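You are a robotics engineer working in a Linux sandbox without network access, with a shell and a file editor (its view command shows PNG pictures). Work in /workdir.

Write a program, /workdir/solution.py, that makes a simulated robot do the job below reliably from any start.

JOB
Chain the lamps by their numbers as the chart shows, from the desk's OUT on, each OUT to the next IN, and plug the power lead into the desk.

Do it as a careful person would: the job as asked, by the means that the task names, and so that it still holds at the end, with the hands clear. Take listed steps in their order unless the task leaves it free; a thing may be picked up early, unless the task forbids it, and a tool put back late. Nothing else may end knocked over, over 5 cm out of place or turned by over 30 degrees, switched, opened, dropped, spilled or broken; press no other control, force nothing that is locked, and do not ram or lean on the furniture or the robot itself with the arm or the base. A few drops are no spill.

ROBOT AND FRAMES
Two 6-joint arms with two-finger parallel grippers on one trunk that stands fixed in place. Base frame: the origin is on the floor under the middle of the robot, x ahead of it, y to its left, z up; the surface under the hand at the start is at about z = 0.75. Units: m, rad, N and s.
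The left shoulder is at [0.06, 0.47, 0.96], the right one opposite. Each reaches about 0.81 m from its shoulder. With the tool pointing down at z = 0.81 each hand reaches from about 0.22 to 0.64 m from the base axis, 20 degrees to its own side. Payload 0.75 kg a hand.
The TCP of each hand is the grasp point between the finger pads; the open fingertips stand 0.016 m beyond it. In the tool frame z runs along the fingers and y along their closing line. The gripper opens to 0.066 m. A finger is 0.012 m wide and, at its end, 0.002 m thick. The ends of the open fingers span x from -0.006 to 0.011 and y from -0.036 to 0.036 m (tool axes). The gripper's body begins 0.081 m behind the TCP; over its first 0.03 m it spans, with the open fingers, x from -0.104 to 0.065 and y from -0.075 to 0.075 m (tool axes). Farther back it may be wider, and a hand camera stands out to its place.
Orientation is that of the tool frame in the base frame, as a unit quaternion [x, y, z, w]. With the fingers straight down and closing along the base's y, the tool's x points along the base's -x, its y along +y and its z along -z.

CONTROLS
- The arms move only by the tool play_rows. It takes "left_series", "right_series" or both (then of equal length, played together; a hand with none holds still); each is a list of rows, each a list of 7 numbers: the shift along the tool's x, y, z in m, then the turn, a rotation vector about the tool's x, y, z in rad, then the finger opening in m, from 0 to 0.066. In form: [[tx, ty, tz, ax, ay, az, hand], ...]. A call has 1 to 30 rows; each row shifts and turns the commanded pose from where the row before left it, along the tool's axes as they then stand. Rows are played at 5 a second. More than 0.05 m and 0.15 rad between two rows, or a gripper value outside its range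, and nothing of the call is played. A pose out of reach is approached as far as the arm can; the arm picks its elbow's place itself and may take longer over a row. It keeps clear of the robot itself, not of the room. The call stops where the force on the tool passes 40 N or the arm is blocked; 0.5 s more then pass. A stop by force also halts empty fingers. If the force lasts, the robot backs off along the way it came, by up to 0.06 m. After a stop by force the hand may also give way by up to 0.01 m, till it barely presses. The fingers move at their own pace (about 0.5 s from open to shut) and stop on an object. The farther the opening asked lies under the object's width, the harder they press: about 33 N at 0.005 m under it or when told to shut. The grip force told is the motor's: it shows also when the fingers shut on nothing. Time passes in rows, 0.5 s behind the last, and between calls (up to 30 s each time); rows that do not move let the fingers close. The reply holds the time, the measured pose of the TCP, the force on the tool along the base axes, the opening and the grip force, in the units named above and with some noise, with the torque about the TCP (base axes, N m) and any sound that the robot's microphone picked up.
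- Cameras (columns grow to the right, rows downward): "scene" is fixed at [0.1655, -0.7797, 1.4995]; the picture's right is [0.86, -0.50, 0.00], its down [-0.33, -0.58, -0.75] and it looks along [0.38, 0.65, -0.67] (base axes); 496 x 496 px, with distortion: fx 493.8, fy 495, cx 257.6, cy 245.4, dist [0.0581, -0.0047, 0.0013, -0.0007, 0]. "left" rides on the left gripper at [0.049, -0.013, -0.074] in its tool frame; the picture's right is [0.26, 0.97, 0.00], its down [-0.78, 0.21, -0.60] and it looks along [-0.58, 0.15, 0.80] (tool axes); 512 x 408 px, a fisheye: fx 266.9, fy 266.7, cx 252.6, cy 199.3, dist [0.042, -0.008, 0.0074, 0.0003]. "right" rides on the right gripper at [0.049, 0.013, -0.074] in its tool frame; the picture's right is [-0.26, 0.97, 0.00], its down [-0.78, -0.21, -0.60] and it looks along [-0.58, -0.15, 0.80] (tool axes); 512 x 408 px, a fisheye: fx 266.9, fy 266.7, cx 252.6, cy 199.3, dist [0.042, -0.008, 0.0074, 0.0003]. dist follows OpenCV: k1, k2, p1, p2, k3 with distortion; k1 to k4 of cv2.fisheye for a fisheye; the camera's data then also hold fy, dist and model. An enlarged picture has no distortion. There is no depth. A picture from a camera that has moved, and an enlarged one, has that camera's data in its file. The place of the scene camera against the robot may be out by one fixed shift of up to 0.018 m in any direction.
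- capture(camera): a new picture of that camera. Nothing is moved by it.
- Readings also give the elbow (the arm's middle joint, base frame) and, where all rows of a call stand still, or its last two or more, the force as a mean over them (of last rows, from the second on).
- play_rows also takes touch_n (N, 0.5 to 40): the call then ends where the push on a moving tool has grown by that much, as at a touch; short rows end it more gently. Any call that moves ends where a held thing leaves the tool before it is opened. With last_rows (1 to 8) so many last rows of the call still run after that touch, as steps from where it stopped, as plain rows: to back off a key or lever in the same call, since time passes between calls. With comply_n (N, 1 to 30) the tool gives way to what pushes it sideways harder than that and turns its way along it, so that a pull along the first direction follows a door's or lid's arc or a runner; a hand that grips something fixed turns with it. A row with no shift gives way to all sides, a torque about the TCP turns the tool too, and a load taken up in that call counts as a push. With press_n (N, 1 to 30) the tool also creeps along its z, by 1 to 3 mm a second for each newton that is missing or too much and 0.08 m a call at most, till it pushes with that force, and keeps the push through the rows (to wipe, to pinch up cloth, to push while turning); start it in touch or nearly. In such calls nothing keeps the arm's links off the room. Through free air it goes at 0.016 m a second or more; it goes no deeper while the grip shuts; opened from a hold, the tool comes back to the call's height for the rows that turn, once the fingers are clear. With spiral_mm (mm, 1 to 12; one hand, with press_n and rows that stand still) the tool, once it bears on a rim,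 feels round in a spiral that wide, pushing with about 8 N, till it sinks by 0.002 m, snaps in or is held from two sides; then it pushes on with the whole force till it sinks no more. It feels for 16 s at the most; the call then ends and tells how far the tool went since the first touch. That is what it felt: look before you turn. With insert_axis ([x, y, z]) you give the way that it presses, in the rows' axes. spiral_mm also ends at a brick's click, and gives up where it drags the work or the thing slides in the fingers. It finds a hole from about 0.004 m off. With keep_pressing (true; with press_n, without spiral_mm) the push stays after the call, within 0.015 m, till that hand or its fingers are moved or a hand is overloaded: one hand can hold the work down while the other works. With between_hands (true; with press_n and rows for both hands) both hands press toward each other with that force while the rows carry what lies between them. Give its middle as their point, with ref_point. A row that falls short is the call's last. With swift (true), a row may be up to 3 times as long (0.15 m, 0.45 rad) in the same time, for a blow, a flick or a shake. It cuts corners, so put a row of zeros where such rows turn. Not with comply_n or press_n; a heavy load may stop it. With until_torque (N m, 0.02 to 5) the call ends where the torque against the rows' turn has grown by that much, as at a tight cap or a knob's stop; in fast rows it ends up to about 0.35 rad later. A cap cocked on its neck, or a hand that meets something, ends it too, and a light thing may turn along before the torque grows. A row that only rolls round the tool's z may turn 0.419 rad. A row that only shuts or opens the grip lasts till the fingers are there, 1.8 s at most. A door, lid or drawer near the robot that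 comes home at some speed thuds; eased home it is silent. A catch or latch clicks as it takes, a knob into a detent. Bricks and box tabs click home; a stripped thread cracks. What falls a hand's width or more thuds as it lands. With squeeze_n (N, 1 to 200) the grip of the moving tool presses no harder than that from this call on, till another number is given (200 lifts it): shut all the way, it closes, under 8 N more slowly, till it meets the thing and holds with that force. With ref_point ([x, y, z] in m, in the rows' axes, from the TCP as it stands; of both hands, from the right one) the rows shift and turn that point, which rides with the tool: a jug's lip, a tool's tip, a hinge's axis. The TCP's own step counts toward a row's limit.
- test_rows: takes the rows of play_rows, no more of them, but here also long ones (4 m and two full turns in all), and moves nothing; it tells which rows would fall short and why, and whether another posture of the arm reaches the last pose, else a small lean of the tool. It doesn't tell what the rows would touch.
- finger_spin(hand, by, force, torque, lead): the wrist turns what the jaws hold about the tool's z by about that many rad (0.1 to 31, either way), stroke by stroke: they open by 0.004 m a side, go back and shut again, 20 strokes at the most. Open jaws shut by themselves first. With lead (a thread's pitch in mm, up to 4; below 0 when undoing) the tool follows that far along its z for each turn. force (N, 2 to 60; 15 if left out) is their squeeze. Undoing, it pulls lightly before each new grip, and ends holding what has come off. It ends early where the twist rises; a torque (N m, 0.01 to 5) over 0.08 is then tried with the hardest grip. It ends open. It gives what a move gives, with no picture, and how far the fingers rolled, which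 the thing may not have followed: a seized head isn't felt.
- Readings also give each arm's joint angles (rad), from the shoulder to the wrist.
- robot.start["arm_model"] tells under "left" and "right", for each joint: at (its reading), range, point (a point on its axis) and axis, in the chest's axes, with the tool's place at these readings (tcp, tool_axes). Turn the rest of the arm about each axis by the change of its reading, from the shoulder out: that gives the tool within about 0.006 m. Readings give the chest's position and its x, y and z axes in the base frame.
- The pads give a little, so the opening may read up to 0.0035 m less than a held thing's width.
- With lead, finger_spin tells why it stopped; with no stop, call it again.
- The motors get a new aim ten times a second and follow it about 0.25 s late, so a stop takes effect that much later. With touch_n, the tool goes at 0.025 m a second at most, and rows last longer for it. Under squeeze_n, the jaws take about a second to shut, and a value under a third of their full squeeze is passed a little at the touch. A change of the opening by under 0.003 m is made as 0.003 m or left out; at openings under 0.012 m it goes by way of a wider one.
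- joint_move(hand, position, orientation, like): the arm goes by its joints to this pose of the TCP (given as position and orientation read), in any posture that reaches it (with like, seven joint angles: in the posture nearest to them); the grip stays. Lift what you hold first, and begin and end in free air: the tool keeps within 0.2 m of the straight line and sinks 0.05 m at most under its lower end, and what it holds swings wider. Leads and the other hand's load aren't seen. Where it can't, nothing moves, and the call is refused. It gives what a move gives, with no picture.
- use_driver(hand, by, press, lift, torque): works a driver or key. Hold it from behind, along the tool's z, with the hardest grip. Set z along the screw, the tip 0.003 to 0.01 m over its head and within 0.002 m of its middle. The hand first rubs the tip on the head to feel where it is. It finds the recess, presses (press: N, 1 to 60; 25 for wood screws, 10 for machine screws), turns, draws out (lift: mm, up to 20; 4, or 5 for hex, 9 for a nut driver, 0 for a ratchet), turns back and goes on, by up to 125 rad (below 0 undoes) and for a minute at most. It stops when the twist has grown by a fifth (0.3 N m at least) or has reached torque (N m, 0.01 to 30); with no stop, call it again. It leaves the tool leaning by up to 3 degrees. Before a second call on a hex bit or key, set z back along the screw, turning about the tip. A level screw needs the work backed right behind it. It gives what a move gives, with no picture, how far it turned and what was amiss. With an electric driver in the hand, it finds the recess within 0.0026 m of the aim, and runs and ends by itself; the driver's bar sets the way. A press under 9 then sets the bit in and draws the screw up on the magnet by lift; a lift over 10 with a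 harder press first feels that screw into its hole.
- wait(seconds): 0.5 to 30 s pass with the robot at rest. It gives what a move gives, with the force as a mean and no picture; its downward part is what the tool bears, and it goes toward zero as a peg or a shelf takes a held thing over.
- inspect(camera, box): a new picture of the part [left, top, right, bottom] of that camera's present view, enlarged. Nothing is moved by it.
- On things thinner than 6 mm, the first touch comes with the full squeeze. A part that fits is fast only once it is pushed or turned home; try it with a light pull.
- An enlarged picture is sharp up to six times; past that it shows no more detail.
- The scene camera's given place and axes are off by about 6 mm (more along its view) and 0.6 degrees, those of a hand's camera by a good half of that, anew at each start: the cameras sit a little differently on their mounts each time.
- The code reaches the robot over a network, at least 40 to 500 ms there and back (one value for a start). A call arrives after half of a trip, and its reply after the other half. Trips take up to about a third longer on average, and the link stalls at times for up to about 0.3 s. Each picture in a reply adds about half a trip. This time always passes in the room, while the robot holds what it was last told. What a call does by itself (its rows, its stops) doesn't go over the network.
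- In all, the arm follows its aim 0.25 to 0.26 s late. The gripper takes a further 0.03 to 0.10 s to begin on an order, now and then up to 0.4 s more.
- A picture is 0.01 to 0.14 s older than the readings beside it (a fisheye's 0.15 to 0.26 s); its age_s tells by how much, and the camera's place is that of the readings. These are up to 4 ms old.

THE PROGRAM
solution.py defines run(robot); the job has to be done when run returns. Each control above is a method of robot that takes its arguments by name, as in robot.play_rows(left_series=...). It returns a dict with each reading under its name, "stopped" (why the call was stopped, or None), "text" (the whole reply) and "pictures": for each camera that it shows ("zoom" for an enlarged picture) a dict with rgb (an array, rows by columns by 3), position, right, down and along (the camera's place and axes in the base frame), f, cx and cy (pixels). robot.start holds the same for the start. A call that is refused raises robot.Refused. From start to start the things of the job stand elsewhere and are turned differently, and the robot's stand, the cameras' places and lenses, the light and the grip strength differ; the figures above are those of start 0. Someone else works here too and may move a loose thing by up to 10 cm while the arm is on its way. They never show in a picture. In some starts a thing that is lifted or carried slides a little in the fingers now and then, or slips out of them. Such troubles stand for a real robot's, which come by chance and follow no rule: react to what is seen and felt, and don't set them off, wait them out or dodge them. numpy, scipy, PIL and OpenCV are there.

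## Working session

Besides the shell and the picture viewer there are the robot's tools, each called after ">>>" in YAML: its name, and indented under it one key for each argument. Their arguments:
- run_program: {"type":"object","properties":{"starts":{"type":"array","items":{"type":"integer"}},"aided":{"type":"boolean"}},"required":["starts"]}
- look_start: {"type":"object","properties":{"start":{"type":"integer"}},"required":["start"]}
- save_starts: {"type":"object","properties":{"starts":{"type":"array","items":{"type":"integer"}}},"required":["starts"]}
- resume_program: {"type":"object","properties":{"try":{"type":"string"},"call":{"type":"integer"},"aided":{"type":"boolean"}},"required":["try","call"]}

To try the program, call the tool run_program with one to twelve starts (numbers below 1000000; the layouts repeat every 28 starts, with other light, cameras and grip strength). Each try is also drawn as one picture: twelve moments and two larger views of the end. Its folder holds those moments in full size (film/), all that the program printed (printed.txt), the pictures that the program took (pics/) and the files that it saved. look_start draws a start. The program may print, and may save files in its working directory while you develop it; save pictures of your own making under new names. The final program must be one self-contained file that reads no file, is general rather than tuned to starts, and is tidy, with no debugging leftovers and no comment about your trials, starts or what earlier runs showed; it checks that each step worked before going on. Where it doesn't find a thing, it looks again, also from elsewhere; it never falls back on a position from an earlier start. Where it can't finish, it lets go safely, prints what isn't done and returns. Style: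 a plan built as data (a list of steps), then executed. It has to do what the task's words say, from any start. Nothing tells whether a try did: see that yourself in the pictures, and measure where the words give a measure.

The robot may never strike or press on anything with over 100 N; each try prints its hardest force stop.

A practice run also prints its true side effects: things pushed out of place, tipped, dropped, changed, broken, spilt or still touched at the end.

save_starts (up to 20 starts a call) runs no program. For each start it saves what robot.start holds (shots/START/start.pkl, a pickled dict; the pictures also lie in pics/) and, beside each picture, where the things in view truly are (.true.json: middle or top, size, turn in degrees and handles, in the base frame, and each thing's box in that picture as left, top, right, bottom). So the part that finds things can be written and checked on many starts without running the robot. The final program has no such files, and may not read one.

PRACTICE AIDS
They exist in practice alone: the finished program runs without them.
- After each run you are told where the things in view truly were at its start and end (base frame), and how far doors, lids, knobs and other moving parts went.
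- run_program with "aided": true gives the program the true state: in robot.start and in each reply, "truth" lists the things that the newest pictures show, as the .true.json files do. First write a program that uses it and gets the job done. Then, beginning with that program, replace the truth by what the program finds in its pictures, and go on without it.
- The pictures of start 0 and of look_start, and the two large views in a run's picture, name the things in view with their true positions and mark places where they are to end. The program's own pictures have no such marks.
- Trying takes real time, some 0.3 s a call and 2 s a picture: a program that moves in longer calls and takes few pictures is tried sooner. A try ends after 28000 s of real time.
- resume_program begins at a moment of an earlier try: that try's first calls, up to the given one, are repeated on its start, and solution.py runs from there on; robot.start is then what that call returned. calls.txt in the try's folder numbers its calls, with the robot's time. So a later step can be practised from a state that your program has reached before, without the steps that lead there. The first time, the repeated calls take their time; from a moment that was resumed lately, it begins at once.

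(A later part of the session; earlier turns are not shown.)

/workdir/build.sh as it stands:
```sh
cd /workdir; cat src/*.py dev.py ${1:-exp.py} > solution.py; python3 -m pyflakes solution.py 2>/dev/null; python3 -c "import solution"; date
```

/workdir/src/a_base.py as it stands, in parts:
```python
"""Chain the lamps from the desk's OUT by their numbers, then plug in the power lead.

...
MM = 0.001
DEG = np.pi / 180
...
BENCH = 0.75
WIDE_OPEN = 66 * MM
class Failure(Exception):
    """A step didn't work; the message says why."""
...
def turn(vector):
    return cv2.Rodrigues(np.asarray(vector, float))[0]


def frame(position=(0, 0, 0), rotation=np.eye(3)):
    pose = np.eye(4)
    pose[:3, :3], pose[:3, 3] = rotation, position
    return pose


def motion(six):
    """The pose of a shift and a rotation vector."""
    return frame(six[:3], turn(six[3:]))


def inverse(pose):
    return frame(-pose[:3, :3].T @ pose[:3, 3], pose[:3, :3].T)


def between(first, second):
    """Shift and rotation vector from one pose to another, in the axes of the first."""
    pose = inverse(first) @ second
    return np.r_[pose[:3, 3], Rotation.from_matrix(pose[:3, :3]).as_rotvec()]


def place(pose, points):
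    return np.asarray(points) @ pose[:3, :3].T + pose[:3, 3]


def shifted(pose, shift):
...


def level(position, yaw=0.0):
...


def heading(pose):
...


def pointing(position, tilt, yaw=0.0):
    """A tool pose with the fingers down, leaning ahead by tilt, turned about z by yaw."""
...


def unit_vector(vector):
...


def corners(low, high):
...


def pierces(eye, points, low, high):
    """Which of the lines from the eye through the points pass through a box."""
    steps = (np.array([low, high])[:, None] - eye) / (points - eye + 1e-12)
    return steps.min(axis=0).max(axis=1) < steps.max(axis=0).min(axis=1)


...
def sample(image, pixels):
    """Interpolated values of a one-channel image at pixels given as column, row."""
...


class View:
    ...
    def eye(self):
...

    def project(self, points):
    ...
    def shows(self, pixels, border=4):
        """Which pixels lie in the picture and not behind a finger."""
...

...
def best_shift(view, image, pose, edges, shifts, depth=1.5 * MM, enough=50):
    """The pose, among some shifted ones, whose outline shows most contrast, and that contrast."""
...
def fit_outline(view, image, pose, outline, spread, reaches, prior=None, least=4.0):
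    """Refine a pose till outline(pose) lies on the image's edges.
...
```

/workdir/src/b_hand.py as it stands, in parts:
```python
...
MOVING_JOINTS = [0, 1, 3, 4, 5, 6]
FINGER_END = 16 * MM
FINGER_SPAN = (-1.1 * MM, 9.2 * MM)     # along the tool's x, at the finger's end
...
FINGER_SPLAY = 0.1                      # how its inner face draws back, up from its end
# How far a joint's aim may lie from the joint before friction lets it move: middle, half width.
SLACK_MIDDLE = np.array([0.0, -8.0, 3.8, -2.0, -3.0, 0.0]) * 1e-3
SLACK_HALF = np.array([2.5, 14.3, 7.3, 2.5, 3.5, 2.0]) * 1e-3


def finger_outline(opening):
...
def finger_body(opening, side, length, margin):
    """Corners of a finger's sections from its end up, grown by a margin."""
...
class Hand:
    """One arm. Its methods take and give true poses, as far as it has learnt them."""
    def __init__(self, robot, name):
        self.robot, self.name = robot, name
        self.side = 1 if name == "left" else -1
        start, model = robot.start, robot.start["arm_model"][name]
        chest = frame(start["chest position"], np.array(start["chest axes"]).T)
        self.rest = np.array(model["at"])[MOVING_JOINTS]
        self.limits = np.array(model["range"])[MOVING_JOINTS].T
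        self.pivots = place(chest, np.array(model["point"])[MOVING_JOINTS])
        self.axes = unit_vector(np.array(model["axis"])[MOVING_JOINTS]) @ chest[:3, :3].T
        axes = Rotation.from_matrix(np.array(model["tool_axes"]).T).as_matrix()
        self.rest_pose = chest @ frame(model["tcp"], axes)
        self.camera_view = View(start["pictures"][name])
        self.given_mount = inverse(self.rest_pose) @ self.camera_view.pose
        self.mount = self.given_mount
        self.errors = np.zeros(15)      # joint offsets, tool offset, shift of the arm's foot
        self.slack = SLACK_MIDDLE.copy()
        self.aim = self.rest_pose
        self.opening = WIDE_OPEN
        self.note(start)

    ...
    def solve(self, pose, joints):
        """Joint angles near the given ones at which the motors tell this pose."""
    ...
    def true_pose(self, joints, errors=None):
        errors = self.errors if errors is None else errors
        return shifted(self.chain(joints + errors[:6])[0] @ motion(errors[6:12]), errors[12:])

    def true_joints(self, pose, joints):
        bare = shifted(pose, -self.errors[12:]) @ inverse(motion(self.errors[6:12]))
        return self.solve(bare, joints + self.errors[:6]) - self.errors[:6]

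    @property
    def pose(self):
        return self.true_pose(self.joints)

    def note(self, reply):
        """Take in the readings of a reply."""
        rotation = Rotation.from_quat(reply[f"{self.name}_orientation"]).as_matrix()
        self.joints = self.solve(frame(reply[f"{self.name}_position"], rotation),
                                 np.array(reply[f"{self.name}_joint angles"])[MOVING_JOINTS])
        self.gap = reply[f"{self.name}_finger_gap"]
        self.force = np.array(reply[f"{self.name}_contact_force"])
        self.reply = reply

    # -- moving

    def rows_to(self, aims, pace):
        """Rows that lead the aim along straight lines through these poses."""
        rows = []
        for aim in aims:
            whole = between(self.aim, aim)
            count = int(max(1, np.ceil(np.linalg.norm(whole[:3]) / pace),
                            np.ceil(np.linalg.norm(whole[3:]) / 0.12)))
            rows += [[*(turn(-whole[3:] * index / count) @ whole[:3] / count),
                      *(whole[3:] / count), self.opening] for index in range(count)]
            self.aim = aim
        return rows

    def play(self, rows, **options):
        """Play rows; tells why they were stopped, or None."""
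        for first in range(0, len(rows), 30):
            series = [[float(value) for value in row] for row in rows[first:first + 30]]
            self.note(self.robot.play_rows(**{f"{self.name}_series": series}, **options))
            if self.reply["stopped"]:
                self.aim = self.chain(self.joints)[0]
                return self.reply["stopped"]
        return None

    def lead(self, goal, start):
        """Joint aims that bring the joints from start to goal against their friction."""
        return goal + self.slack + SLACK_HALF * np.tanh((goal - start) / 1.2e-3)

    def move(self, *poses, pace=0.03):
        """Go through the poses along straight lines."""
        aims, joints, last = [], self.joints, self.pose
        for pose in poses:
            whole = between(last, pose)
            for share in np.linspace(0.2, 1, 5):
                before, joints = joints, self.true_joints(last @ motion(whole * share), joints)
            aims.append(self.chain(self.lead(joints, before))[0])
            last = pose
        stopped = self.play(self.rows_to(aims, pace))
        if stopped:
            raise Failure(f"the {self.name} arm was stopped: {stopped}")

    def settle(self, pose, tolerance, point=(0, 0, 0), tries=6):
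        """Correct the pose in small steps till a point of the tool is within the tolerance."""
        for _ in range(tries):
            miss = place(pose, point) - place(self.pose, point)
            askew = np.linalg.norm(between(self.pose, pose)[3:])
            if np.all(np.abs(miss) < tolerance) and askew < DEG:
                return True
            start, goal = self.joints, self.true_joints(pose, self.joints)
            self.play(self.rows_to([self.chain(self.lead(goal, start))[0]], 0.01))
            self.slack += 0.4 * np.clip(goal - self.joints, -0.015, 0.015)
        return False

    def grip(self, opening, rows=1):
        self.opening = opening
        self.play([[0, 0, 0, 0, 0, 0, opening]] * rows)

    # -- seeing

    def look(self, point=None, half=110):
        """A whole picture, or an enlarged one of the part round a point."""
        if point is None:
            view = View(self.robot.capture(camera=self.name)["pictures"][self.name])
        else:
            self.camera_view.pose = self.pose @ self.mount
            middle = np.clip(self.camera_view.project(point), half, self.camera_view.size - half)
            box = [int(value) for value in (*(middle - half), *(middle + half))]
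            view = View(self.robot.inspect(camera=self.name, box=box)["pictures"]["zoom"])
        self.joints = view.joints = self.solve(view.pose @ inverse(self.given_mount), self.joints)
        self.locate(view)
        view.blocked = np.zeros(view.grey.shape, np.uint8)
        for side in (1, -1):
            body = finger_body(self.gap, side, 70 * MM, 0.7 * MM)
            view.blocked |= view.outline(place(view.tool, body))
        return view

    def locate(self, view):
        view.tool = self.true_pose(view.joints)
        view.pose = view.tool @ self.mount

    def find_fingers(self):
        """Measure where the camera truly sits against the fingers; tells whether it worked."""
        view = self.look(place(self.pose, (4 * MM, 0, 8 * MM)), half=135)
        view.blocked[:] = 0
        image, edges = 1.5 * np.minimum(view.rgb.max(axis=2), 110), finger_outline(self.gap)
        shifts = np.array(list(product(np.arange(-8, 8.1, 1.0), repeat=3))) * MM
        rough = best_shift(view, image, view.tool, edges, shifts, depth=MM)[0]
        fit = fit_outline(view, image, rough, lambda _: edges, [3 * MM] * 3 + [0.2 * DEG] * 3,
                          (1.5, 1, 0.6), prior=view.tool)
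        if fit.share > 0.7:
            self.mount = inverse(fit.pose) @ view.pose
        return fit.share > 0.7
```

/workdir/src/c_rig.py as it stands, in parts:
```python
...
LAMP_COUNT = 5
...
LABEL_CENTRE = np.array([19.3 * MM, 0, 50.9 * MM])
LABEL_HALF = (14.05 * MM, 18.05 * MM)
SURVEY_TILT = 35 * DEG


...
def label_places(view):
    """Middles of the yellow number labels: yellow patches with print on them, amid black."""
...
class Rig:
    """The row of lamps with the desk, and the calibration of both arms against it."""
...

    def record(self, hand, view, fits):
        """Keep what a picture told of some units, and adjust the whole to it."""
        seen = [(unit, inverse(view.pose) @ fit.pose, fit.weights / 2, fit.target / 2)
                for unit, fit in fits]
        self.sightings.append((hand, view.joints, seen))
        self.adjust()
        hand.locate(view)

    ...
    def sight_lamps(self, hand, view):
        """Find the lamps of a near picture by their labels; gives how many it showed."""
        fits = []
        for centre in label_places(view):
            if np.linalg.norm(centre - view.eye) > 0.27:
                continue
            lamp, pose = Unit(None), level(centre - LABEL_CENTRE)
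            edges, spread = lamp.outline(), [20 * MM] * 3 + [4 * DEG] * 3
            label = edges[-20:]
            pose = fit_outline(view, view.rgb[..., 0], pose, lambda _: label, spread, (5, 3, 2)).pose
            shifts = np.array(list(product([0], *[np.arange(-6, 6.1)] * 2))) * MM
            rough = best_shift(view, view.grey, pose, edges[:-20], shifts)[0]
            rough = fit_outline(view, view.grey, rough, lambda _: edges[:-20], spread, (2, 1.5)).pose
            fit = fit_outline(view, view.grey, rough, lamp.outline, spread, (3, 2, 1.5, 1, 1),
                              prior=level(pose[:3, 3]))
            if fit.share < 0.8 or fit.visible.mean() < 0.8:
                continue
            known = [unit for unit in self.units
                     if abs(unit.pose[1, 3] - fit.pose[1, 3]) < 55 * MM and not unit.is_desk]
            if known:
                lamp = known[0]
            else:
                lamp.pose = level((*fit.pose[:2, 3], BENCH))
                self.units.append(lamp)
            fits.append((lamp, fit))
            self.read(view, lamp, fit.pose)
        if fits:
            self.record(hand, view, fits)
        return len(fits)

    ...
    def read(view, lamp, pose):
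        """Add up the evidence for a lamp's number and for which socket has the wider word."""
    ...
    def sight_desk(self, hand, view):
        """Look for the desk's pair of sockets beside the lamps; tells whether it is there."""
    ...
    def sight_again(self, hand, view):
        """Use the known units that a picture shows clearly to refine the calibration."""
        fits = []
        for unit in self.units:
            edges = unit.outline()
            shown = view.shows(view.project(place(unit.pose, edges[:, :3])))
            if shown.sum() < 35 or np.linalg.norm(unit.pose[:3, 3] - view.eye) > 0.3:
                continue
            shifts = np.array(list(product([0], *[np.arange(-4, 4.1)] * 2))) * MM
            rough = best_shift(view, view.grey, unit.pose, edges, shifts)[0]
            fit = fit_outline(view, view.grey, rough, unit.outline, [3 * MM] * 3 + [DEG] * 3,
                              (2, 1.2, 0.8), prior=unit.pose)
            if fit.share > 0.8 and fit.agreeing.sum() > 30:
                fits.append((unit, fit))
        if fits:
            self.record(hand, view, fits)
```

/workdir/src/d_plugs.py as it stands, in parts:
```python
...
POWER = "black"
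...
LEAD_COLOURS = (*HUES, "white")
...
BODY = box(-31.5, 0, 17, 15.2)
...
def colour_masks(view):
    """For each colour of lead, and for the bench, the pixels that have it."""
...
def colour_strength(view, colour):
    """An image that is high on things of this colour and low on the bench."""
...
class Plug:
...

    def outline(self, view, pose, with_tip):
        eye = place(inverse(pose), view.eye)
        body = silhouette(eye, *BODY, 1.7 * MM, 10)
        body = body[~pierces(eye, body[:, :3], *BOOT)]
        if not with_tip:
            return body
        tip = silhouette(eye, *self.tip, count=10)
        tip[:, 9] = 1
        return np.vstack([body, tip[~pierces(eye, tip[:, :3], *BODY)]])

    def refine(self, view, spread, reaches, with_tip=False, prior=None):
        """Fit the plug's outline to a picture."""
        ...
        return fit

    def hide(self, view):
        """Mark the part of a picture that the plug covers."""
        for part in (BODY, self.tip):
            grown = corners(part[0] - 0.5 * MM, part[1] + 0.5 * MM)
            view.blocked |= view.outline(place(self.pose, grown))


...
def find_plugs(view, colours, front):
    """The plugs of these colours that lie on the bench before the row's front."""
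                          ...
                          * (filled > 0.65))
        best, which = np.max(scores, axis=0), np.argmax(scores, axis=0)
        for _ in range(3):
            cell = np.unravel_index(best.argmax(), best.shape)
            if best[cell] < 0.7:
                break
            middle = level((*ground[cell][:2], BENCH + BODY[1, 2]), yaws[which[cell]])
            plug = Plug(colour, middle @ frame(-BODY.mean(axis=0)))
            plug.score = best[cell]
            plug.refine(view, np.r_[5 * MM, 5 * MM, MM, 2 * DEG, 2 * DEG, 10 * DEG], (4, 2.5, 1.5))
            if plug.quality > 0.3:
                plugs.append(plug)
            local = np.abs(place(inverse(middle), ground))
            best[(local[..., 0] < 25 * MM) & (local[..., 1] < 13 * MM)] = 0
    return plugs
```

View /workdir/v/a.png

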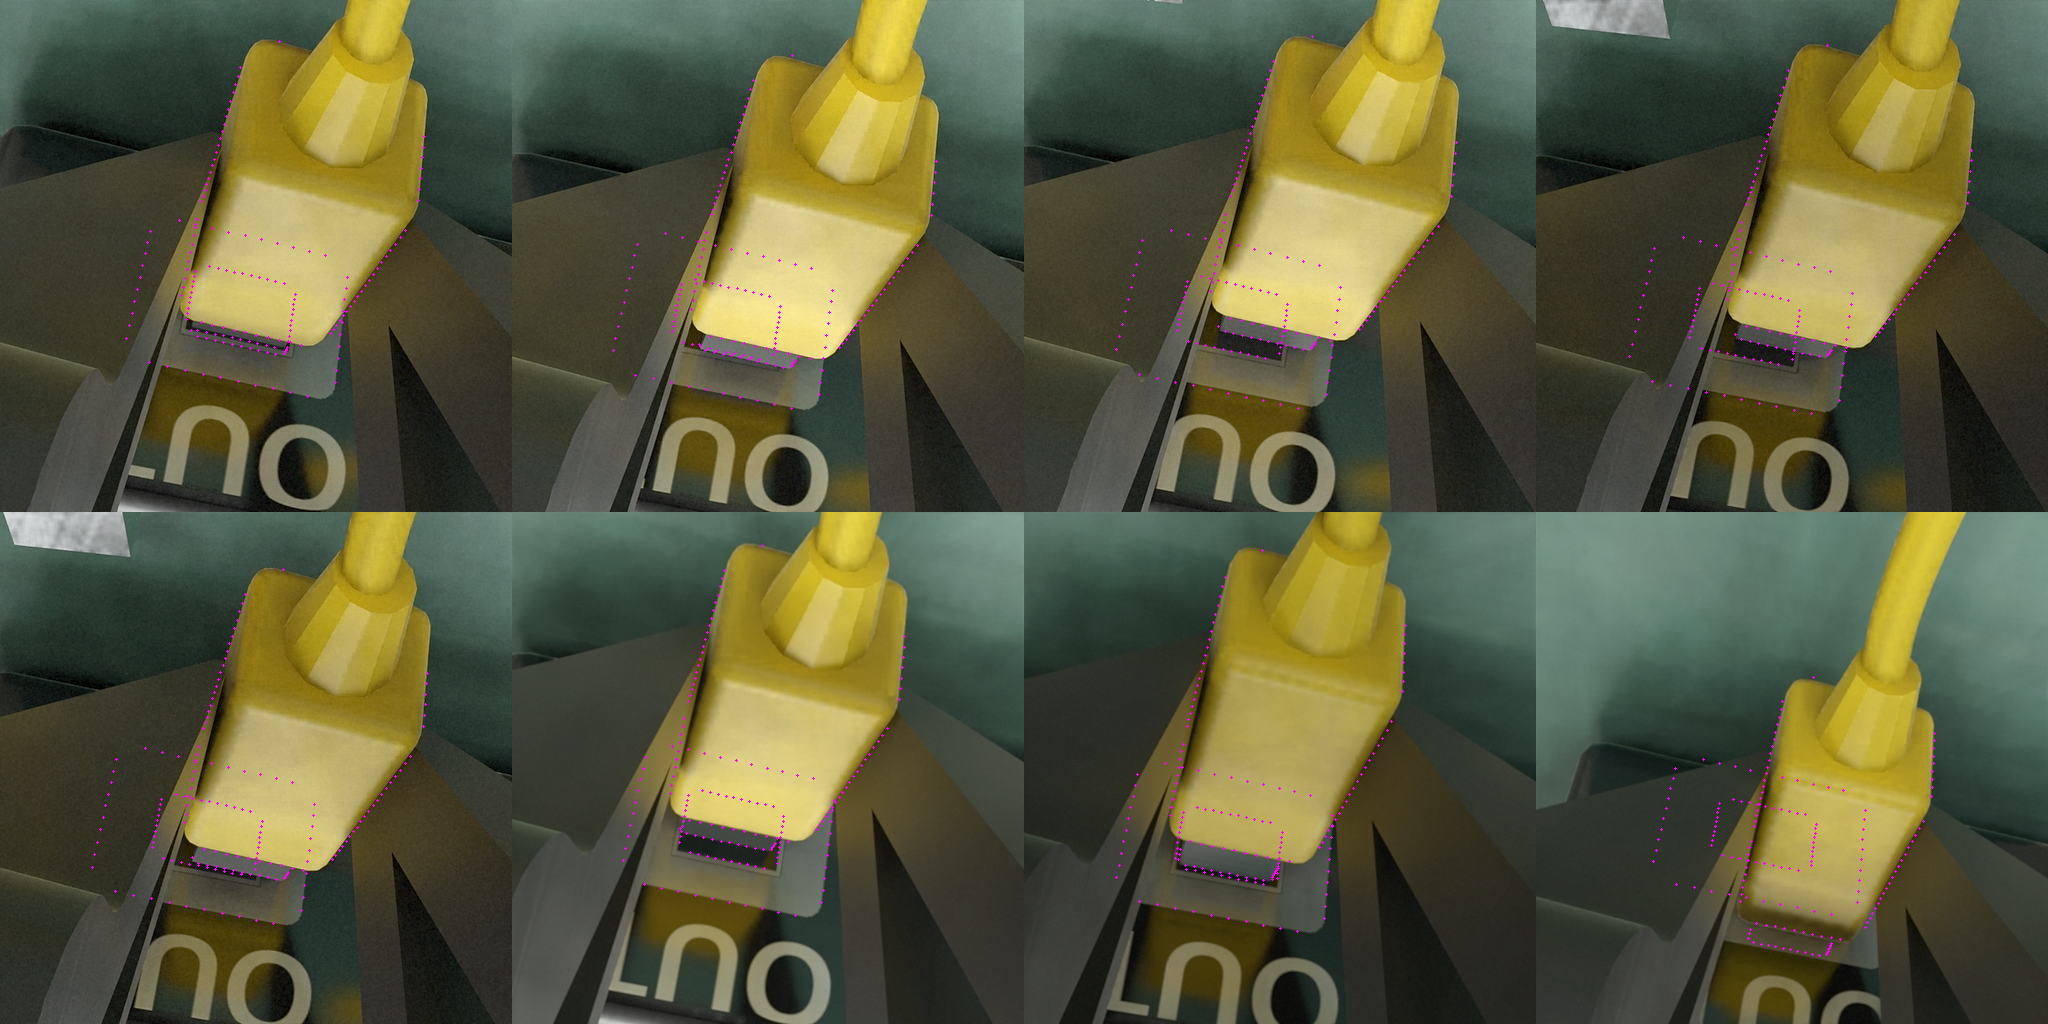

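```bash
cd /workdir; python3 - <<'E'
import re
s=open('src/b_hand.py').read()
s=s.replace('''SLACK_HALF = np.array([2.5, 14.3, 7.3, 2.5, 3.5, 2.0]) * 1e-3
''','''SLACK_HALF = np.array([2.5, 14.3, 7.3, 2.5, 3.5, 2.0]) * 1e-3
JOINT_STIFFNESS = np.array([65.0, 250.0, 350.0, 48.0, 150.0, 15.0])     # N m a radian
''')
s=s.replace('''        self.slack = SLACK_MIDDLE.copy()
        self.aim = self.rest_pose
        self.opening = WIDE_OPEN
''','''        self.aim = self.rest_pose       # the commanded pose
        self.drift = np.zeros(3)        # what a slow approach has learnt to add to the aim
        self.opening = WIDE_OPEN
        self.heard_snap = False
''')
a=s.index('    @property\n    def pose(self):')
b=s.index('    # -- seeing')
s=s[:a]+'''    @property
    def pose(self):
        return self.true_pose(self.joints)

    def ease(self, pose):
        """How well the arm works at a pose: 1 freely, 0 stretched or with its wrist straight."""
        ahead, aside = pose[:2, 3] - self.pivots[0, :2]
        swing = -self.side * np.arctan2(aside, ahead)
        joints = self.true_joints(pose, np.array([swing, 0.3, 1.6, 0.0, 0.8, swing]))
        if np.abs(between(self.true_pose(joints), pose)).max() > MM:
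            return -1.0
        elbow, roll, bend = joints[2:5]
        to_limits = np.min([joints - self.limits[0], self.limits[1] - joints])
        return min(1.0, (elbow - 0.4) / 0.7, (bend - 0.15) / 0.3, (1.5 - abs(roll)) / 0.4,
                   to_limits / 0.25)

    def note(self, reply):
        """Take in the readings of a reply."""
        rotation = Rotation.from_quat(reply[f"{self.name}_orientation"]).as_matrix()
        self.joints = self.solve(frame(reply[f"{self.name}_position"], rotation),
                                 np.array(reply[f"{self.name}_joint angles"])[MOVING_JOINTS])
        self.gap = reply[f"{self.name}_finger_gap"]
        self.force = np.array(reply[f"{self.name}_contact_force"])
        self.heard_snap |= "snap" in str(reply.get("heard"))

    # -- moving

    def rows_to(self, aims, pace):
        """Rows that lead the aim along straight lines through these poses."""
        rows = []
        for aim in aims:
            whole = between(self.aim, aim)
            count = int(max(1, np.ceil(np.linalg.norm(whole[:3]) / pace),
                            np.ceil(np.linalg.norm(whole[3:]) / 0.12)))
            rows += [[*(turn(-whole[3:] * index / count) @ whole[:3] / count),
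                      *(whole[3:] / count), self.opening] for index in range(count)]
            self.aim = aim
        return rows

    def play(self, rows):
        """Play rows; tells why they fell short or were stopped, or None."""
        for first in range(0, len(rows), 30):
            series = [[float(value) for value in row] for row in rows[first:first + 30]]
            reply = self.robot.play_rows(**{f"{self.name}_series": series})
            self.note(reply)
            if reply["stopped"] or "out of reach" in reply["text"]:
                self.aim = self.chain(self.joints)[0]
                return reply["stopped"] or "out of reach"
        return None

    @staticmethod
    def lead(goal, start):
        """Joint aims that bring the joints from start to goal against their friction."""
        return goal + SLACK_MIDDLE + SLACK_HALF * np.tanh((goal - start) / 1.2e-3)

    def move(self, *poses, pace=0.04):
        """Go through the poses along straight lines."""
        aims, joints, last = [], self.joints, self.pose
        for pose in poses:
            whole = between(last, pose)
            for share in np.linspace(0.2, 1, 5):
                before, joints = joints, self.true_joints(last @ motion(whole * share), joints)
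            aims.append(self.chain(self.lead(joints, before))[0])
            last = pose
        self.drift = np.zeros(3)
        stopped = self.play(self.rows_to(aims, pace))
        if stopped:
            raise Failure(f"the {self.name} arm didn't arrive ({stopped})")

    def aim_for(self, pose, force=None, point=None):
        """The aim at which the tool rests at a pose, pushing with a force at a point."""
        goal = self.true_joints(pose, self.joints)
        if force is None:
            return shifted(self.chain(self.lead(goal, self.joints))[0], self.drift)
        start = self.true_joints(shifted(pose, -0.01 * unit_vector(force)), goal)
        torques = self.chain(goal)[1].T @ np.r_[force, np.cross(point - pose[:3, 3], force)]
        return shifted(self.chain(self.lead(goal, start) + torques / JOINT_STIFFNESS)[0], self.drift)

    def glide(self, pose, learn=0.0):
        """A slow, short step; a share of what it misses by is added to the next ones."""
        stopped = self.play(self.rows_to([self.aim_for(pose)], 6 * MM))
        if stopped:
            raise Failure(f"the {self.name} arm didn't arrive ({stopped})")
        self.drift = self.drift + learn * np.clip(pose[:3, 3] - self.pose[:3, 3], -8 * MM, 8 * MM)

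    def relax(self):
        """Stop pushing, without moving."""
        self.play(self.rows_to([self.chain(self.joints + SLACK_MIDDLE)[0]], 10 * MM))

    def grip(self, opening):
        self.opening = opening
        self.play([[0, 0, 0, 0, 0, 0, opening]])

'''+s[b:]
s=s.replace('''        shifts = np.array(list(product(np.arange(-8, 8.1, 1.0), repeat=3))) * MM
''','''        shifts = lattice(8, 8, 12) @ view.tool[:3, :3].T
''')
open('src/b_hand.py','w').write(s)

s=open('src/a_base.py').read()
s=s.replace('''def pierces(''','''def lattice(*halves, step=1.0):
    """Points of a grid round the origin; its half sizes and its step are in millimetres."""
    return np.array(list(product(*[np.arange(-half, half + step / 2, step) for half in halves]))) * MM


def pierces(''')
open('src/a_base.py','w').write(s)

s=open('src/c_rig.py').read()
s=s.replace('''SURVEY_TILT = 35 * DEG
''','''DIGIT_SHAPES = """
    .........  .........  .........  .........  .........
    ...+#+...  ...+++...  ...+++...  ....+++..  ..+++++..
    ..+###...  ..#####..  ..#####..  ....###..  .+####+..
    ..+###...  .+#+.##+.  .+#+.##..  ...+###..  .+#+.....
    ...+##...  .....##..  .....##..  ...#+##..  .+#+++...
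    ....##...  ....+##..  ...+##+..  ..#+.##..  .+#####..
    ....##...  ...+##...  ....+##..  .+#..##..  .....+#+.
    ....##...  ..+#+....  .....+#+.  .##+###+.  ......#+.
    ....##...  ..##.....  .+#+.+#+.  ..+++##+.  .+#+.+#..
    ..#####+.  .+#####..  ..####+..  .....#+..  ..+###+..
    .........  .........  .........  .........  .........
    .........  .........  .........  .........  .........
""".split()
DIGITS = np.array([[".+#".index(cell) for cell in "".join(DIGIT_SHAPES[digit::LAMP_COUNT])]
                   for digit in range(LAMP_COUNT)])
DIGITS = unit_vector(DIGITS - DIGITS.mean(axis=1, keepdims=True))
''')
s=s.replace("np.array(list(product([0], *[np.arange(-6, 6.1)] * 2))) * MM","lattice(0, 6, 6)")
s=s.replace("np.array(list(product([0], *[np.arange(-4, 4.1)] * 2))) * MM","lattice(0, 4, 4)")
s=s.replace('''    def record(self, hand, view, fits):''','''    @property
    def lamps(self):
        return [unit for unit in self.units if not unit.is_desk]

    @property
    def desk(self):
        return next((unit for unit in self.units if unit.is_desk), None)

    @property
    def sockets(self):
        return [socket for unit in self.units for socket in unit.sockets]

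    def numbered_lamps(self):
        """The lamps in the order of their numbers."""
        lamps = self.lamps
        rows = linear_sum_assignment(np.array([lamp.digit_scores for lamp in lamps]).T, True)[1]
        return [lamps[row] for row in rows]

    def clearance(self, tool, opening):
        """How far the gripper at this pose stays from the units and the plugs in them."""
        fingers = [finger_body(opening, side, 50 * MM, 0) for side in (1, -1)]
        points = place(tool, np.vstack([*fingers, GRIPPER_HULL]))
        blocks = [(unit.pose, block) for unit in self.units for block in UNIT_BLOCKS]
        blocks += [(socket.pose, PLUGGED_BLOCK) for socket in self.sockets if socket.lead]
        gaps = []
        for pose, (low, high) in blocks:
            local = place(inverse(pose), points)
            gaps.append(np.maximum(low - local, local - high).max(axis=1).min())
        return min(gaps)

    def record(self, hand, view, fits):''')
s=s.replace('''DIGIT_SHAPES = """''','''# Boxes round a unit's foot and head, and round a plug that sits in a socket.
UNIT_BLOCKS = np.array([[[0, -64, 0], [120, 64, 52]], [[33, -50, 0], [120, 50, 135]]]) * MM
PLUGGED_BLOCK = np.array([[-44, -8.5, -8], [0, 8.5, 8]]) * MM
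DIGIT_SHAPES = """''')
open('src/c_rig.py','w').write(s)

s=open('src/b_hand.py').read()
s=s.replace('''# How far a joint's aim''','''GRIPPER_HULL = np.vstack([corners((-23, -75, -111), (23, 75, -81)),        # the fingers' rail
                          corners((-104, -25, -125), (-60, 25, -108)),     # the bracket ahead
                          corners((35, -28, -95), (65, 28, -62))]) * MM    # the camera
# How far a joint's aim''')
open('src/b_hand.py','w').write(s)

s=open('src/d_plugs.py').read()
s=s.replace('''    def outline(self, view, pose, with_tip):''','''    @property
    def lying(self):
        """The pose that the plug has if it lies flat where it was seen."""
        return level(self.pose[:3, 3], heading(self.pose))

    def outline(self, view, pose, with_tip):''')
s=s.replace('''    def hide(self, view):''','''    def follow(self, view, search, spread, with_tip=False):
        """Find the plug again within some millimetres along its axes; tells whether it is there."""
        edges = self.outline(view, self.pose, False)
        self.pose = rough = best_shift(view, colour_strength(view, self.colour), self.pose, edges,
                                       lattice(*search) @ self.pose[:3, :3].T, depth=MM)[0]
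        self.refine(view, spread, (2.5, 1.5))
        self.refine(view, spread, (1, 0.6, 0.5), with_tip, rough)
        return self.quality > 0.5 and self.coloured_share(view) > 0.5

    def coloured_share(self, view):
        """How much of the body's visible part has the plug's colour."""
        body = view.outline(place(self.pose, corners(BODY[0] + 2 * MM, BODY[1] - 2 * MM)))
        visible = (body > 0) & (view.blocked == 0)
        return colour_masks(view)[self.colour][visible].mean() if visible.any() else 0.0

    def hide(self, view):''')
s=s.replace("            plug.score = best[cell]\n","")
open('src/d_plugs.py','w').write(s)
E
cat > src/e_dock.py <<'E'

# ---------------------------------------------------------------- holding a plug and pushing it home

GRASP_OPENING = 34 * MM
HELD_GAPS = (14.8 * MM, 17.5 * MM)      # what the fingers read when shut on a plug's sides
STAND_OFF = 30 * MM
LONGEST_LAG = 74 * MM                   # the arm counts as blocked when its aim leads by more
PUSHES = (9, 12, 15, 18, 21, 24, 27)
NUDGES = np.array([(0, 0), (0, 0), (0, 0.8), (0, -0.8), (0.8, 0), (-0.8, 0)]) * MM


def grasp_pose(tilt):
    """The tool's pose in the frame of a plug that it holds by the sides."""
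    end = np.array([-17, 0, -5.2 + 5.15 * np.sin(tilt)]) * MM
    return pointing(end, tilt) @ frame((-np.mean(FINGER_SPAN), 0, -FINGER_END))


class Hold:
    """A plug in a hand."""

    def __init__(self, hand, plug):
        self.hand, self.plug = hand, plug
        self.seat = inverse(hand.pose) @ plug.pose      # the plug's pose in the tool's frame

    def tool_for(self, plug_pose):
        return plug_pose @ inverse(self.seat)

    def check(self):
        if not HELD_GAPS[0] < self.hand.gap < HELD_GAPS[1]:
            raise Failure(f"the fingers don't hold the {self.plug.colour} plug by its sides")

    def look(self, point, half, with_tip=True):
        """Measure how the plug sits in the fingers; gives the picture with the plug masked."""
        self.check()
        view = self.hand.look(point, half)
        fingers, view.blocked = view.blocked, np.zeros_like(view.blocked)
        self.plug.pose = view.tool @ self.seat
        spread = np.r_[2 * MM, MM, 2 * MM, 1.5 * DEG, 4 * DEG, 1.5 * DEG]
        if not self.plug.follow(view, (6, 1, 3), spread, with_tip):
            raise Failure(f"the {self.plug.colour} plug isn't seen in the fingers")
        self.seat = inverse(view.tool) @ self.plug.pose
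        view.blocked = fingers
        self.plug.hide(view)
        return view


class Docking:
    """Leads a held plug into a socket, by pictures that show both."""

    def __init__(self, hold, socket):
        self.hold, self.hand, self.socket = hold, hold.hand, socket
        self.mouth = socket.pose
        self.length = hold.plug.tip[1, 0]

    @property
    def tip(self):
        """Where the plug's tip is, from the middle of the socket's mouth."""
        return place(inverse(self.mouth) @ self.hand.pose @ self.hold.seat, X * self.length)

    def tool_at(self, depth, across=(0, 0)):
        return self.hold.tool_for(self.mouth @ frame((depth - self.length, *across)))

    def observe(self, search=3):
        """Measure the plug and the socket anew; tells whether the socket was seen."""
        depth = self.tip[0]
        view = self.hold.look(place(self.mouth, X * (depth / 2 - 10 * MM)),
                              half=75 if depth > -15 * MM else 95, with_tip=depth < 4 * MM)
        edges = self.socket.outline(10)
        edges[:, :3] -= self.socket.centre
        rough = best_shift(view, view.grey, self.mouth, edges,
                           lattice(0, search, search, step=0.5), depth=0.7 * MM)[0]
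        fit = fit_outline(view, view.grey, rough, lambda _: edges,
                          [1.5 * MM, 3 * MM, 3 * MM] + [0.3 * DEG] * 3, (1, 0.6, 0.5), self.mouth)
        seen = fit.share > 0.6 and fit.agreeing.sum() >= 12
        if seen:
            self.mouth = frame(fit.pose[:3, 3], self.mouth[:3, :3])
        return seen

    def press(self, depth, across, force):
        """Lean on the plug; past the arm's longest lag the socket takes some force sideways."""
        pose = self.tool_at(depth, across)
        point = place(self.mouth, X * depth / 2)
        for share in np.arange(0, 0.71, 0.05):
            push = force * (self.mouth[:3, 0] - share * self.hand.side * self.mouth[:3, 1])
            aim = self.hand.aim_for(pose, push, point)
            if np.linalg.norm(between(self.hand.chain(self.hand.joints)[0], aim)[:3]) < LONGEST_LAG:
                break
        return self.hand.play(self.hand.rows_to([aim], 6 * MM))

    def line_up(self, across):
        """Bring the tip close before the mouth, each joint moving the way it will go on."""
        for depth, learn in ((-15, 0.9), (-10, 0.6)):
            self.hand.glide(self.tool_at(depth * MM, across), learn)
        for depth in (-6, -4.5, -3.5, -3.5):
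            self.hand.glide(self.tool_at(depth * MM, across), 0.5)
            self.observe()
            if np.abs(self.tip[1:] - across).max() < MM:
                break

    def enter(self, across):
        """Press lightly; tells whether the tip went into the mouth."""
        self.hand.glide(self.tool_at(-MM, across))
        for depth, force in ((1, 2), (2, 6)):
            self.press(depth * MM, across, force)
        self.observe()
        return self.tip[0] > -MM and np.abs(self.tip[1:]).max() < 1.8 * MM

    def push_home(self):
        """Push harder and harder; tells whether the plug clicked."""
        for force in PUSHES:
            stopped = self.press(self.tip[0] + 2 * MM, self.tip[1:], force)
            if self.hand.heard_snap or stopped:
                break
            self.observe()
            if force > PUSHES[0] and self.tip[0] < 1.5 * MM:
                break
        return self.hand.heard_snap

    def draw_back(self):
        if self.tip[0] > 0:
            self.press(-2 * MM, self.tip[1:], -4)
        self.hand.glide(self.tool_at(-22 * MM))

    def run(self):
        self.hand.heard_snap = False
        if not self.observe(search=5):
            raise Failure("the socket isn't seen past the plug")
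        for across in NUDGES:
            self.line_up(across)
            if self.enter(across) and self.push_home():
                return
            self.draw_back()
        raise Failure("the plug didn't click into the socket")
E
cat > src/f_job.py <<'E'

# ---------------------------------------------------------------- the job

TILTS = np.array([15, 10, 20, 25, 5, 30, 35]) * DEG     # the most wanted first
TRAVEL_HEIGHT = 0.83
ATTEMPTS = 6


@dataclass
class Step:
    """Put a plug of some colour into a socket."""
    title: str
    socket: Socket
    colour: str
    side: int = 0       # of two loose plugs: 1 for the left one, -1 for the right one


def easiest(options, ease):
    """The first option that is easy, or else the least hard one, with its ease."""
    best = (None, -np.inf)
    for option in options:
        value = ease(option)
        if value > best[1]:
            best = (option, value)
        if value >= 1:
            break
    return best


class Job:
    def __init__(self, robot):
        self.hands = [Hand(robot, "left"), Hand(robot, "right")]
        self.rig = Rig(self.hands)
        self.working = None     # the hand that is over the bench
        self.last_seen = {}     # for each colour, the y at which its loose plugs were seen

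    # -- getting about

    def travel(self, hand, pose, pace=0.04):
        """Go to a pose, clear of all that lies on the bench, with the other hand out of the way."""
        if self.working not in (None, hand):
            self.park(self.working)
        self.working = hand
        ends = [shifted(end, Z * (TRAVEL_HEIGHT - end[2, 3]))
                for end in (hand.pose, pose) if end[2, 3] < TRAVEL_HEIGHT]
        hand.move(*ends, pose, pace=pace)

    def park(self, hand):
        self.working = None
        self.travel(hand, pointing((0.30, 0.40 * hand.side, 1.0), 0))
        self.working = None

    def hand_at(self, y):
        return self.hands[0] if y > 0 else self.hands[1]

    def view_from(self, hand, position, tilt):
        """A whole picture from about this place, as far as the arm takes it with ease."""
        options = [pointing(position + Y * hand.side * aside, tilt + lean * DEG)
                   for aside in (0, 0.04, 0.08, 0.12) for lean in (0, -10, 10, -20)]
        hand.opening = WIDE_OPEN
        self.travel(hand, easiest(options, lambda pose: hand.ease(pose) + 0.3)[0])
        return hand.look()

    # -- finding the lamps and the desk

    def find_fingers(self, hand):
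        for x, y in ((0.27, 0.16), (0.25, 0.30), (0.30, 0.08), (0.22, 0.22)):
            self.travel(hand, pointing((x, y * hand.side, 0.95), 0))
            if hand.find_fingers():
                return
        raise Failure(f"the {hand.name} camera doesn't show its fingers")

    def find_row(self, hand):
        """About how far ahead the lamps' fronts stand."""
        if self.rig.units:
            return self.rig.front
        for x, y in ((0.36, 0.12), (0.36, 0.32), (0.42, 0.10), (0.30, 0.10)):
            view = self.view_from(hand, np.array([x, y * hand.side, 1.02]), 30 * DEG)
            labels = label_places(view)
            if labels:
                return np.median(labels, axis=0)[0] - LABEL_CENTRE[0]
        raise Failure("no lamp is seen")

    def scan_row(self, hand, back, height, first):
        """Pass along the hand's half of the row till nothing more is to be found there."""
        front = self.find_row(hand)
        for y in hand.side * np.arange(first, 0.62, 0.11):
            view = self.view_from(hand, np.array([front - back, y, height]), 30 * DEG)
            self.rig.sight_lamps(hand, view)
            if self.rig.lamps and not self.rig.desk:
                self.rig.sight_desk(hand, view)
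            outermost = max((unit.pose[1, 3] * hand.side for unit in self.rig.units), default=0)
            if y * hand.side > outermost + (0.05 if self.rig.desk else 0.2):
                break

    def survey(self):
        for hand in self.hands:
            self.park(hand)
        for back, height, first in ((0.07, 0.89, 0.03), (0.085, 0.90, 0.08), (0.055, 0.91, 0.05)):
            for hand in self.hands:
                if hand.mount is hand.given_mount:
                    self.find_fingers(hand)
                self.scan_row(hand, back, height, first)
            if len(self.rig.lamps) == LAMP_COUNT and self.rig.desk:
                return
        raise Failure(f"{len(self.rig.lamps)} lamps and {'a' if self.rig.desk else 'no'} desk are seen")

    # -- finding plugs

    def overlook(self, y, colours, back=0.11):
        """The loose plugs of some colours that a look from above shows round this y."""
        hand = self.hand_at(y)
        view = self.view_from(hand, np.array([self.rig.front - back, y, 0.92]), 0)
        self.rig.sight_again(hand, view)
        for socket in self.rig.sockets:
            if socket.lead:
                Plug(socket.lead, socket.pose).hide(view)
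        return view, find_plugs(view, colours, self.rig.front)

    def sweep(self):
        """The y's from which the bench before the whole row is overlooked."""
        ys = [socket.pose[1, 3] for socket in self.rig.sockets]
        return np.linspace(min(ys) + 0.04, max(ys) + 0.02, 6)

    def find_leads(self):
        """Note where each lead lies."""
        found = {}
        for back in (0.11, 0.17):
            for y in self.sweep():
                for plug in self.overlook(y, LEAD_COLOURS, back)[1]:
                    if plug.quality > 0.6:
                        found.setdefault(plug.colour, []).append(plug.pose[1, 3])
            if len(found) >= LAMP_COUNT:
                self.last_seen = {colour: np.median(ys) for colour, ys in found.items()}
                return
        raise Failure(f"only {len(found)} leads are seen")

    def find_plug(self, step):
        """The plug for a step, and the picture that showed it."""
        first = self.last_seen.get(step.colour, step.socket.pose[1, 3])
        around = sorted(self.sweep(), key=lambda y: abs(y - first))
        for y, back in [(first, 0.11)] + [(y, back) for back in (0.16, 0.08) for y in around]:
            view, plugs = self.overlook(y, [step.colour], back)
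            plugs = [plug for plug in plugs if plug.quality > 0.6] or plugs
            if plugs:
                self.last_seen[step.colour] = np.mean([plug.pose[1, 3] for plug in plugs])
                return max(plugs, key=lambda plug: step.side * plug.pose[1, 3] + 0.01 * plug.quality), view
        raise Failure(f"no loose {step.colour} plug is seen")

    # -- taking and putting down

    def grasp_ease(self, hand, tilt, plug_pose):
        tool = plug_pose @ grasp_pose(tilt)
        if self.rig.clearance(tool, GRASP_OPENING) < 2 * MM:
            return -1.0
        return hand.ease(tool) + 0.2

    def dock_ease(self, hand, tilt, socket):
        return min(hand.ease(socket.pose @ frame(-X * back) @ grasp_pose(tilt))
                   for back in (0, STAND_OFF + 10 * MM))

    def pick_up(self, hand, tilt, plug):
        hand.opening = GRASP_OPENING
        self.travel(hand, plug.lying @ frame((-12 * MM, 0, 30 * MM)) @ grasp_pose(tilt))
        spread = np.r_[3 * MM, 3 * MM, 1.5 * MM, 2 * DEG, 2 * DEG, 6 * DEG]
        if not plug.follow(hand.look(plug.middle, half=100), (12, 12, 0), spread):
            raise Failure(f"the {plug.colour} plug isn't where it was seen")
        for height, learn in ((17, 0.9), (8, 0.6), (0, 0)):
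            hand.glide(shifted(plug.lying @ grasp_pose(tilt), Z * height * MM), learn)
        if not plug.follow(hand.look(plug.middle, half=90), (4, 4, 0), spread):
            raise Failure(f"the {plug.colour} plug isn't between the fingers")
        hand.grip(0.0)
        hold = Hold(hand, plug)
        hold.seat[1, 3] = 0
        hold.check()
        hand.move(shifted(hand.pose, Z * 25 * MM), pace=0.015)
        hold.look(place(hand.pose @ hold.seat, -X * 10 * MM), half=85)
        return hold

    def let_go(self, hand):
        """Open the fingers without a jerk and take them up and back."""
        hand.relax()
        hand.grip(max(30 * MM, hand.opening))
        hand.move(shifted(hand.pose, (-8 * MM, 0, 40 * MM)), pace=0.015)

    def put_down(self, hold, spot):
        hand = hold.hand
        self.travel(hand, hold.tool_for(shifted(spot, Z * 15 * MM)), pace=0.025)
        for height, learn in ((7, 0.8), (1, 0)):
            hand.glide(hold.tool_for(shifted(spot, Z * height * MM)), learn)
        self.let_go(hand)
        self.last_seen[hold.plug.colour] = spot[1, 3]

    def staging_spot(self, view, plug, carrier, tilt, socket):
        """A free place on the bench from which the plug can be brought into the socket."""
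        bench = colour_masks(view)["bench"].astype(np.float32)
        room = lattice(36, 24, 0, step=4) - X * 14 * MM
        spots = []
        for x, y in product(self.rig.front - np.arange(0.05, 0.16, 0.02),
                            socket.pose[1, 3] + np.arange(-0.12, 0.121, 0.02)):
            spot = level((x, y, BENCH + BODY[1, 2]))
            pixels = view.project(place(spot, room - Z * BODY[1, 2]))
            free = np.where(view.shows(pixels), sample(bench, pixels), 0.7).mean()
            spots.append((np.linalg.norm(spot[:3, 3] - plug.pose[:3, 3]) - 2 * free, spot))

        def ease(spot):
            onward = easiest(product(self.hands, TILTS), lambda way: min(
                self.dock_ease(*way, socket), self.grasp_ease(*way, spot)))[1]
            return min(self.grasp_ease(carrier, tilt, spot), onward) + 0.5

        return easiest([spot for _, spot in sorted(spots, key=lambda entry: entry[0])[:40]], ease)[0]

    # -- one step

    def connect(self, step):
        """One attempt at a step; tells whether the plug was pushed home."""
        plug, view = self.find_plug(step)
        ways = list(product(self.hands, TILTS))
        docking = {way: self.dock_ease(*way, step.socket) for way in ways}
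        way, ease = easiest(ways, lambda way: min(docking[way], self.grasp_ease(*way, plug.lying)))
        if ease < min(0.5, max(docking.values()) - 0.1):
            way, ease = easiest(ways, lambda way: self.grasp_ease(*way, plug.lying))
            if ease < 0.2:
                raise Failure(f"the {plug.colour} plug is out of reach")
            spot = self.staging_spot(view, plug, *way, step.socket)
            self.put_down(self.pick_up(*way, plug), spot)
            return False
        hand, origin = way[0], plug.lying
        hold = self.pick_up(*way, plug)
        try:
            docking = Docking(hold, step.socket)
            self.travel(hand, docking.tool_at(-STAND_OFF - 15 * MM, (0, 10 * MM)), pace=0.025)
            hand.glide(docking.tool_at(-STAND_OFF))
            docking.run()
        except Failure:
            if hand.gap > 5 * MM:
                hand.glide(shifted(hand.pose, -X * 20 * MM))
                self.put_down(hold, origin)
            raise
        step.socket.lead = plug.colour
        self.let_go(hand)
        return True

    def is_home(self, step):
        """Whether a picture shows the step's plug right in its socket."""
        socket = step.socket
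        hand = self.hand_at(socket.pose[1, 3])
        options = [pointing(place(socket.pose, (-back, 0, 0.07)), tilt)
                   for back in (0.03, 0.05) for tilt in TILTS]
        hand.opening = WIDE_OPEN
        self.travel(hand, easiest(options, lambda pose: hand.ease(pose) + 0.4)[0])
        view = hand.look(place(socket.pose, -X * 5 * MM), half=80)
        plug = Plug(step.colour, socket.pose)
        if not plug.follow(view, (8, 4, 2), np.r_[3 * MM, 3 * MM, MM, 2 * DEG, 2 * DEG, 3 * DEG]):
            return False
        return abs(between(socket.pose, plug.pose)[0]) < 4 * MM

    def carry_out(self, step):
        for _ in range(ATTEMPTS):
            try:
                if self.connect(step):
                    if self.is_home(step):
                        return
                    return
            except Failure as failure:
                print(f"{step.title}: {failure}")
                self.let_go(self.working)
        raise Failure(f"{step.title} couldn't be plugged")

    def make_plan(self):
        """The steps in the chart's order, each link with the lead that lies nearest to it."""
        desk = self.rig.desk
        chain = [("the desk's OUT", next(socket for socket in desk.sockets if not socket.round))]
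        for number, lamp in enumerate(self.rig.numbered_lamps(), 1):
            inlet, outlet = (lamp.sockets[index] for index in np.argsort(lamp.lettering))
            chain += [(f"lamp {number}'s IN", inlet), (f"lamp {number}'s OUT", outlet)]
        links = list(zip(chain[0::2], chain[1::2]))
        middles = np.array([(start[1].pose[1, 3] + end[1].pose[1, 3]) / 2 for start, end in links])
        colours = list(self.last_seen)
        apart = middles[:, None] - np.array([self.last_seen[colour] for colour in colours])
        plan = []
        for (start, end), lead in zip(links, linear_sum_assignment(apart ** 2)[1]):
            side = int(np.sign(start[1].pose[1, 3] - end[1].pose[1, 3]))
            plan += [Step(*start, colours[lead], side), Step(*end, colours[lead])]
        power = next(socket for socket in desk.sockets if socket.round)
        return plan + [Step("the desk's power socket", power, POWER)]


def run(robot):
    job, plan = Job(robot), []
    try:
        job.survey()
        job.find_leads()
        plan = job.make_plan()
        for step in plan:
            job.carry_out(step)
    except Failure as failure:
        undone = [step.title for step in plan if not step.socket.lead] if plan else ["all sockets"]
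        print(f"Stopped: {failure}. Not plugged: {', '.join(undone)}.")
    for hand in job.hands:
        job.park(hand)
E
cat > dev.py <<'E'

# ================= dev helpers
import pickle as _pk, functools as _ft
np.set_printoptions(suppress=True,linewidth=200,precision=2)
_S=dict(calls=0,clock=0,view=0,depth=0,reply=None)
def keep(tag,**k):
    with open('log.pkl','ab') as f: _pk.dump(dict(tag=tag,call=_S['calls'],clock=_S['clock'],**k),f)
def mm(v): return np.round(np.asarray(v)*1000,1)
def six(v): return '%6.1f %6.1f %6.1f | %5.1f %5.1f %5.1f'%(*(v[:3]*1000),*(v[3:]/DEG))
def p6(T): return six(between(np.eye(4),T))
def say(*a): print('%4d %5.0f'%(_S['calls'],_S['clock']),*a)
class _Proxy:
    def __init__(s,r): s.r=r; s.start=r.start; s.Refused=r.Refused
    def __getattr__(s,n):
        def f(**k):
            _S['calls']+=1; R=getattr(s.r,n)(**k); _S['clock']=R.get('clock',_S['clock']); _S['reply']=R
            if R.get('stopped') or R.get('heard') or 'out of reach' in R['text']:
                say('   !!',R.get('stopped'),R.get('heard'),[l for l in R['text'].split('\n') if 'out of reach' in l])
            return R
        return f
def _after(owner,name):
    def deco(g):
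        f=getattr(owner,name) if owner else globals()[name]
        def w(*a,**k):
            try: r=f(*a,**k)
            except Failure as e: g(e,*a,**k); raise
            g(r,*a,**k); return r
        if owner: setattr(owner,name,w)
        else: globals()[name]=w
    return deco
_play=Hand.play
def _logged(self,rows,**o):
    aim=self.aim; q0=self.joints.copy(); r=_play(self,rows,**o); R=_S['reply']
    keep('call',hand=self.name,aim=self.solve(aim,self.joints),q=self.joints.copy(),q0=q0,F=self.force,T=np.array(R[self.name+'_wrist_torque']),stopped=r,heard=R.get('heard'),n=len(rows),gap=self.gap,pose=self.pose)
    self._lag=aim[:3,3]-self.chain(self.joints)[0][:3,3]
    return r
Hand.play=_logged
@_after(Hand,'look')
def _(v,h,*a,**k):
    import sys
    f=sys._getframe(2); names=[]
    while f and len(names)<2:
        if f.f_code.co_name not in('w','look','view_from','<listcomp>'): names.append(f.f_code.co_name)
        f=f.f_back
    v.n=_S['calls']; keep('view',hand=h.name,gap=h.gap,who='<'.join(names),**{k:getattr(v,k) for k in('size','focal','centre','fisheye','pose','joints','tool')})
@_after(None,'fit_outline')
def _(fit,v,im,pose,outline,*a,**k):
    keep('fit',n=v.n,pose=fit.pose,cam=v.pose,px=v.project(place(fit.pose,outline(fit.pose)[:,:3])).astype(np.float32),agree=fit.agreeing,vis=fit.visible)
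@_after(Hand,'find_fingers')
def _(r,h): say('fingers',r,six(between(h.given_mount,h.mount)))
@_after(Rig,'sight_lamps')
def _(r,g,h,v): say('lamps',r,len(g.lamps),mm(v.tool[:3,3]))
@_after(Job,'survey')
def _(r,j):
    for u in j.rig.units: say(u.is_desk,p6(u.pose),u.digit_scores,u.lettering)
@_after(Job,'overlook')
def _(r,j,y,*a):
    if not isinstance(r,Failure): say('over %.3f'%y,[(p.colour,*mm(p.pose[:2,3]).round().tolist(),round(heading(p.pose)/DEG),round(float(p.quality),2)) for p in r[1]])
@_after(Job,'make_plan')
def _(r,j): say([(s.title,s.colour,s.side,round(s.socket.pose[1,3],3)) for s in r])
@_after(Plug,'follow')
def _(r,p,v,*a):
    keep('follow',n=v.n,pose=p.pose,colour=p.colour,q=p.quality,ok=r)
    if not r: say('   follow failed',p.colour,p6(p.pose),'q %.2f c %.2f'%(p.quality,p.coloured_share(v)))
@_after(Job,'pick_up')
def _(r,j,h,t,p): say('pick',h.name,'tilt %.0f'%(t/DEG),p.colour,p6(p.pose),'gap',mm(h.gap),r if isinstance(r,Failure) else 'seat '+six(between(inverse(grasp_pose(t)),r.seat))+' q %.2f'%p.quality)
@_after(Job,'put_down')
def _(r,j,h,s): say('put down',p6(s))
_obs=Docking.observe
def _o(d,*a,**k):
    t0=d.tip; s0=d.hold.seat; r=_obs(d,*a,**k)
    say('  see',r,'kin',mm(t0),'vis',mm(d.tip),'seat',six(between(s0,d.hold.seat)),'q %.2f'%d.hold.plug.quality); keep('see',kin=t0,vis=d.tip,seat=d.hold.seat,mouth=d.mouth,ok=r,colour=d.hold.plug.colour,hand=d.hand.name); return r
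Docking.observe=_o
@_after(Docking,'press')
def _(r,d,dep,ac,f):
    if f>2 or f<0: say('  press',f,mm(d.tip),'F',d.hand.force,'lag',mm(d.hand._lag))
@_after(Job,'is_home')
def _(r,j,s): say('HOME' if r is True else 'NOT HOME',s.title)
_run=run
def run(robot): _run(_Proxy(robot))
E
: > exp.py; sh build.sh
```

```text
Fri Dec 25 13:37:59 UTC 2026
```

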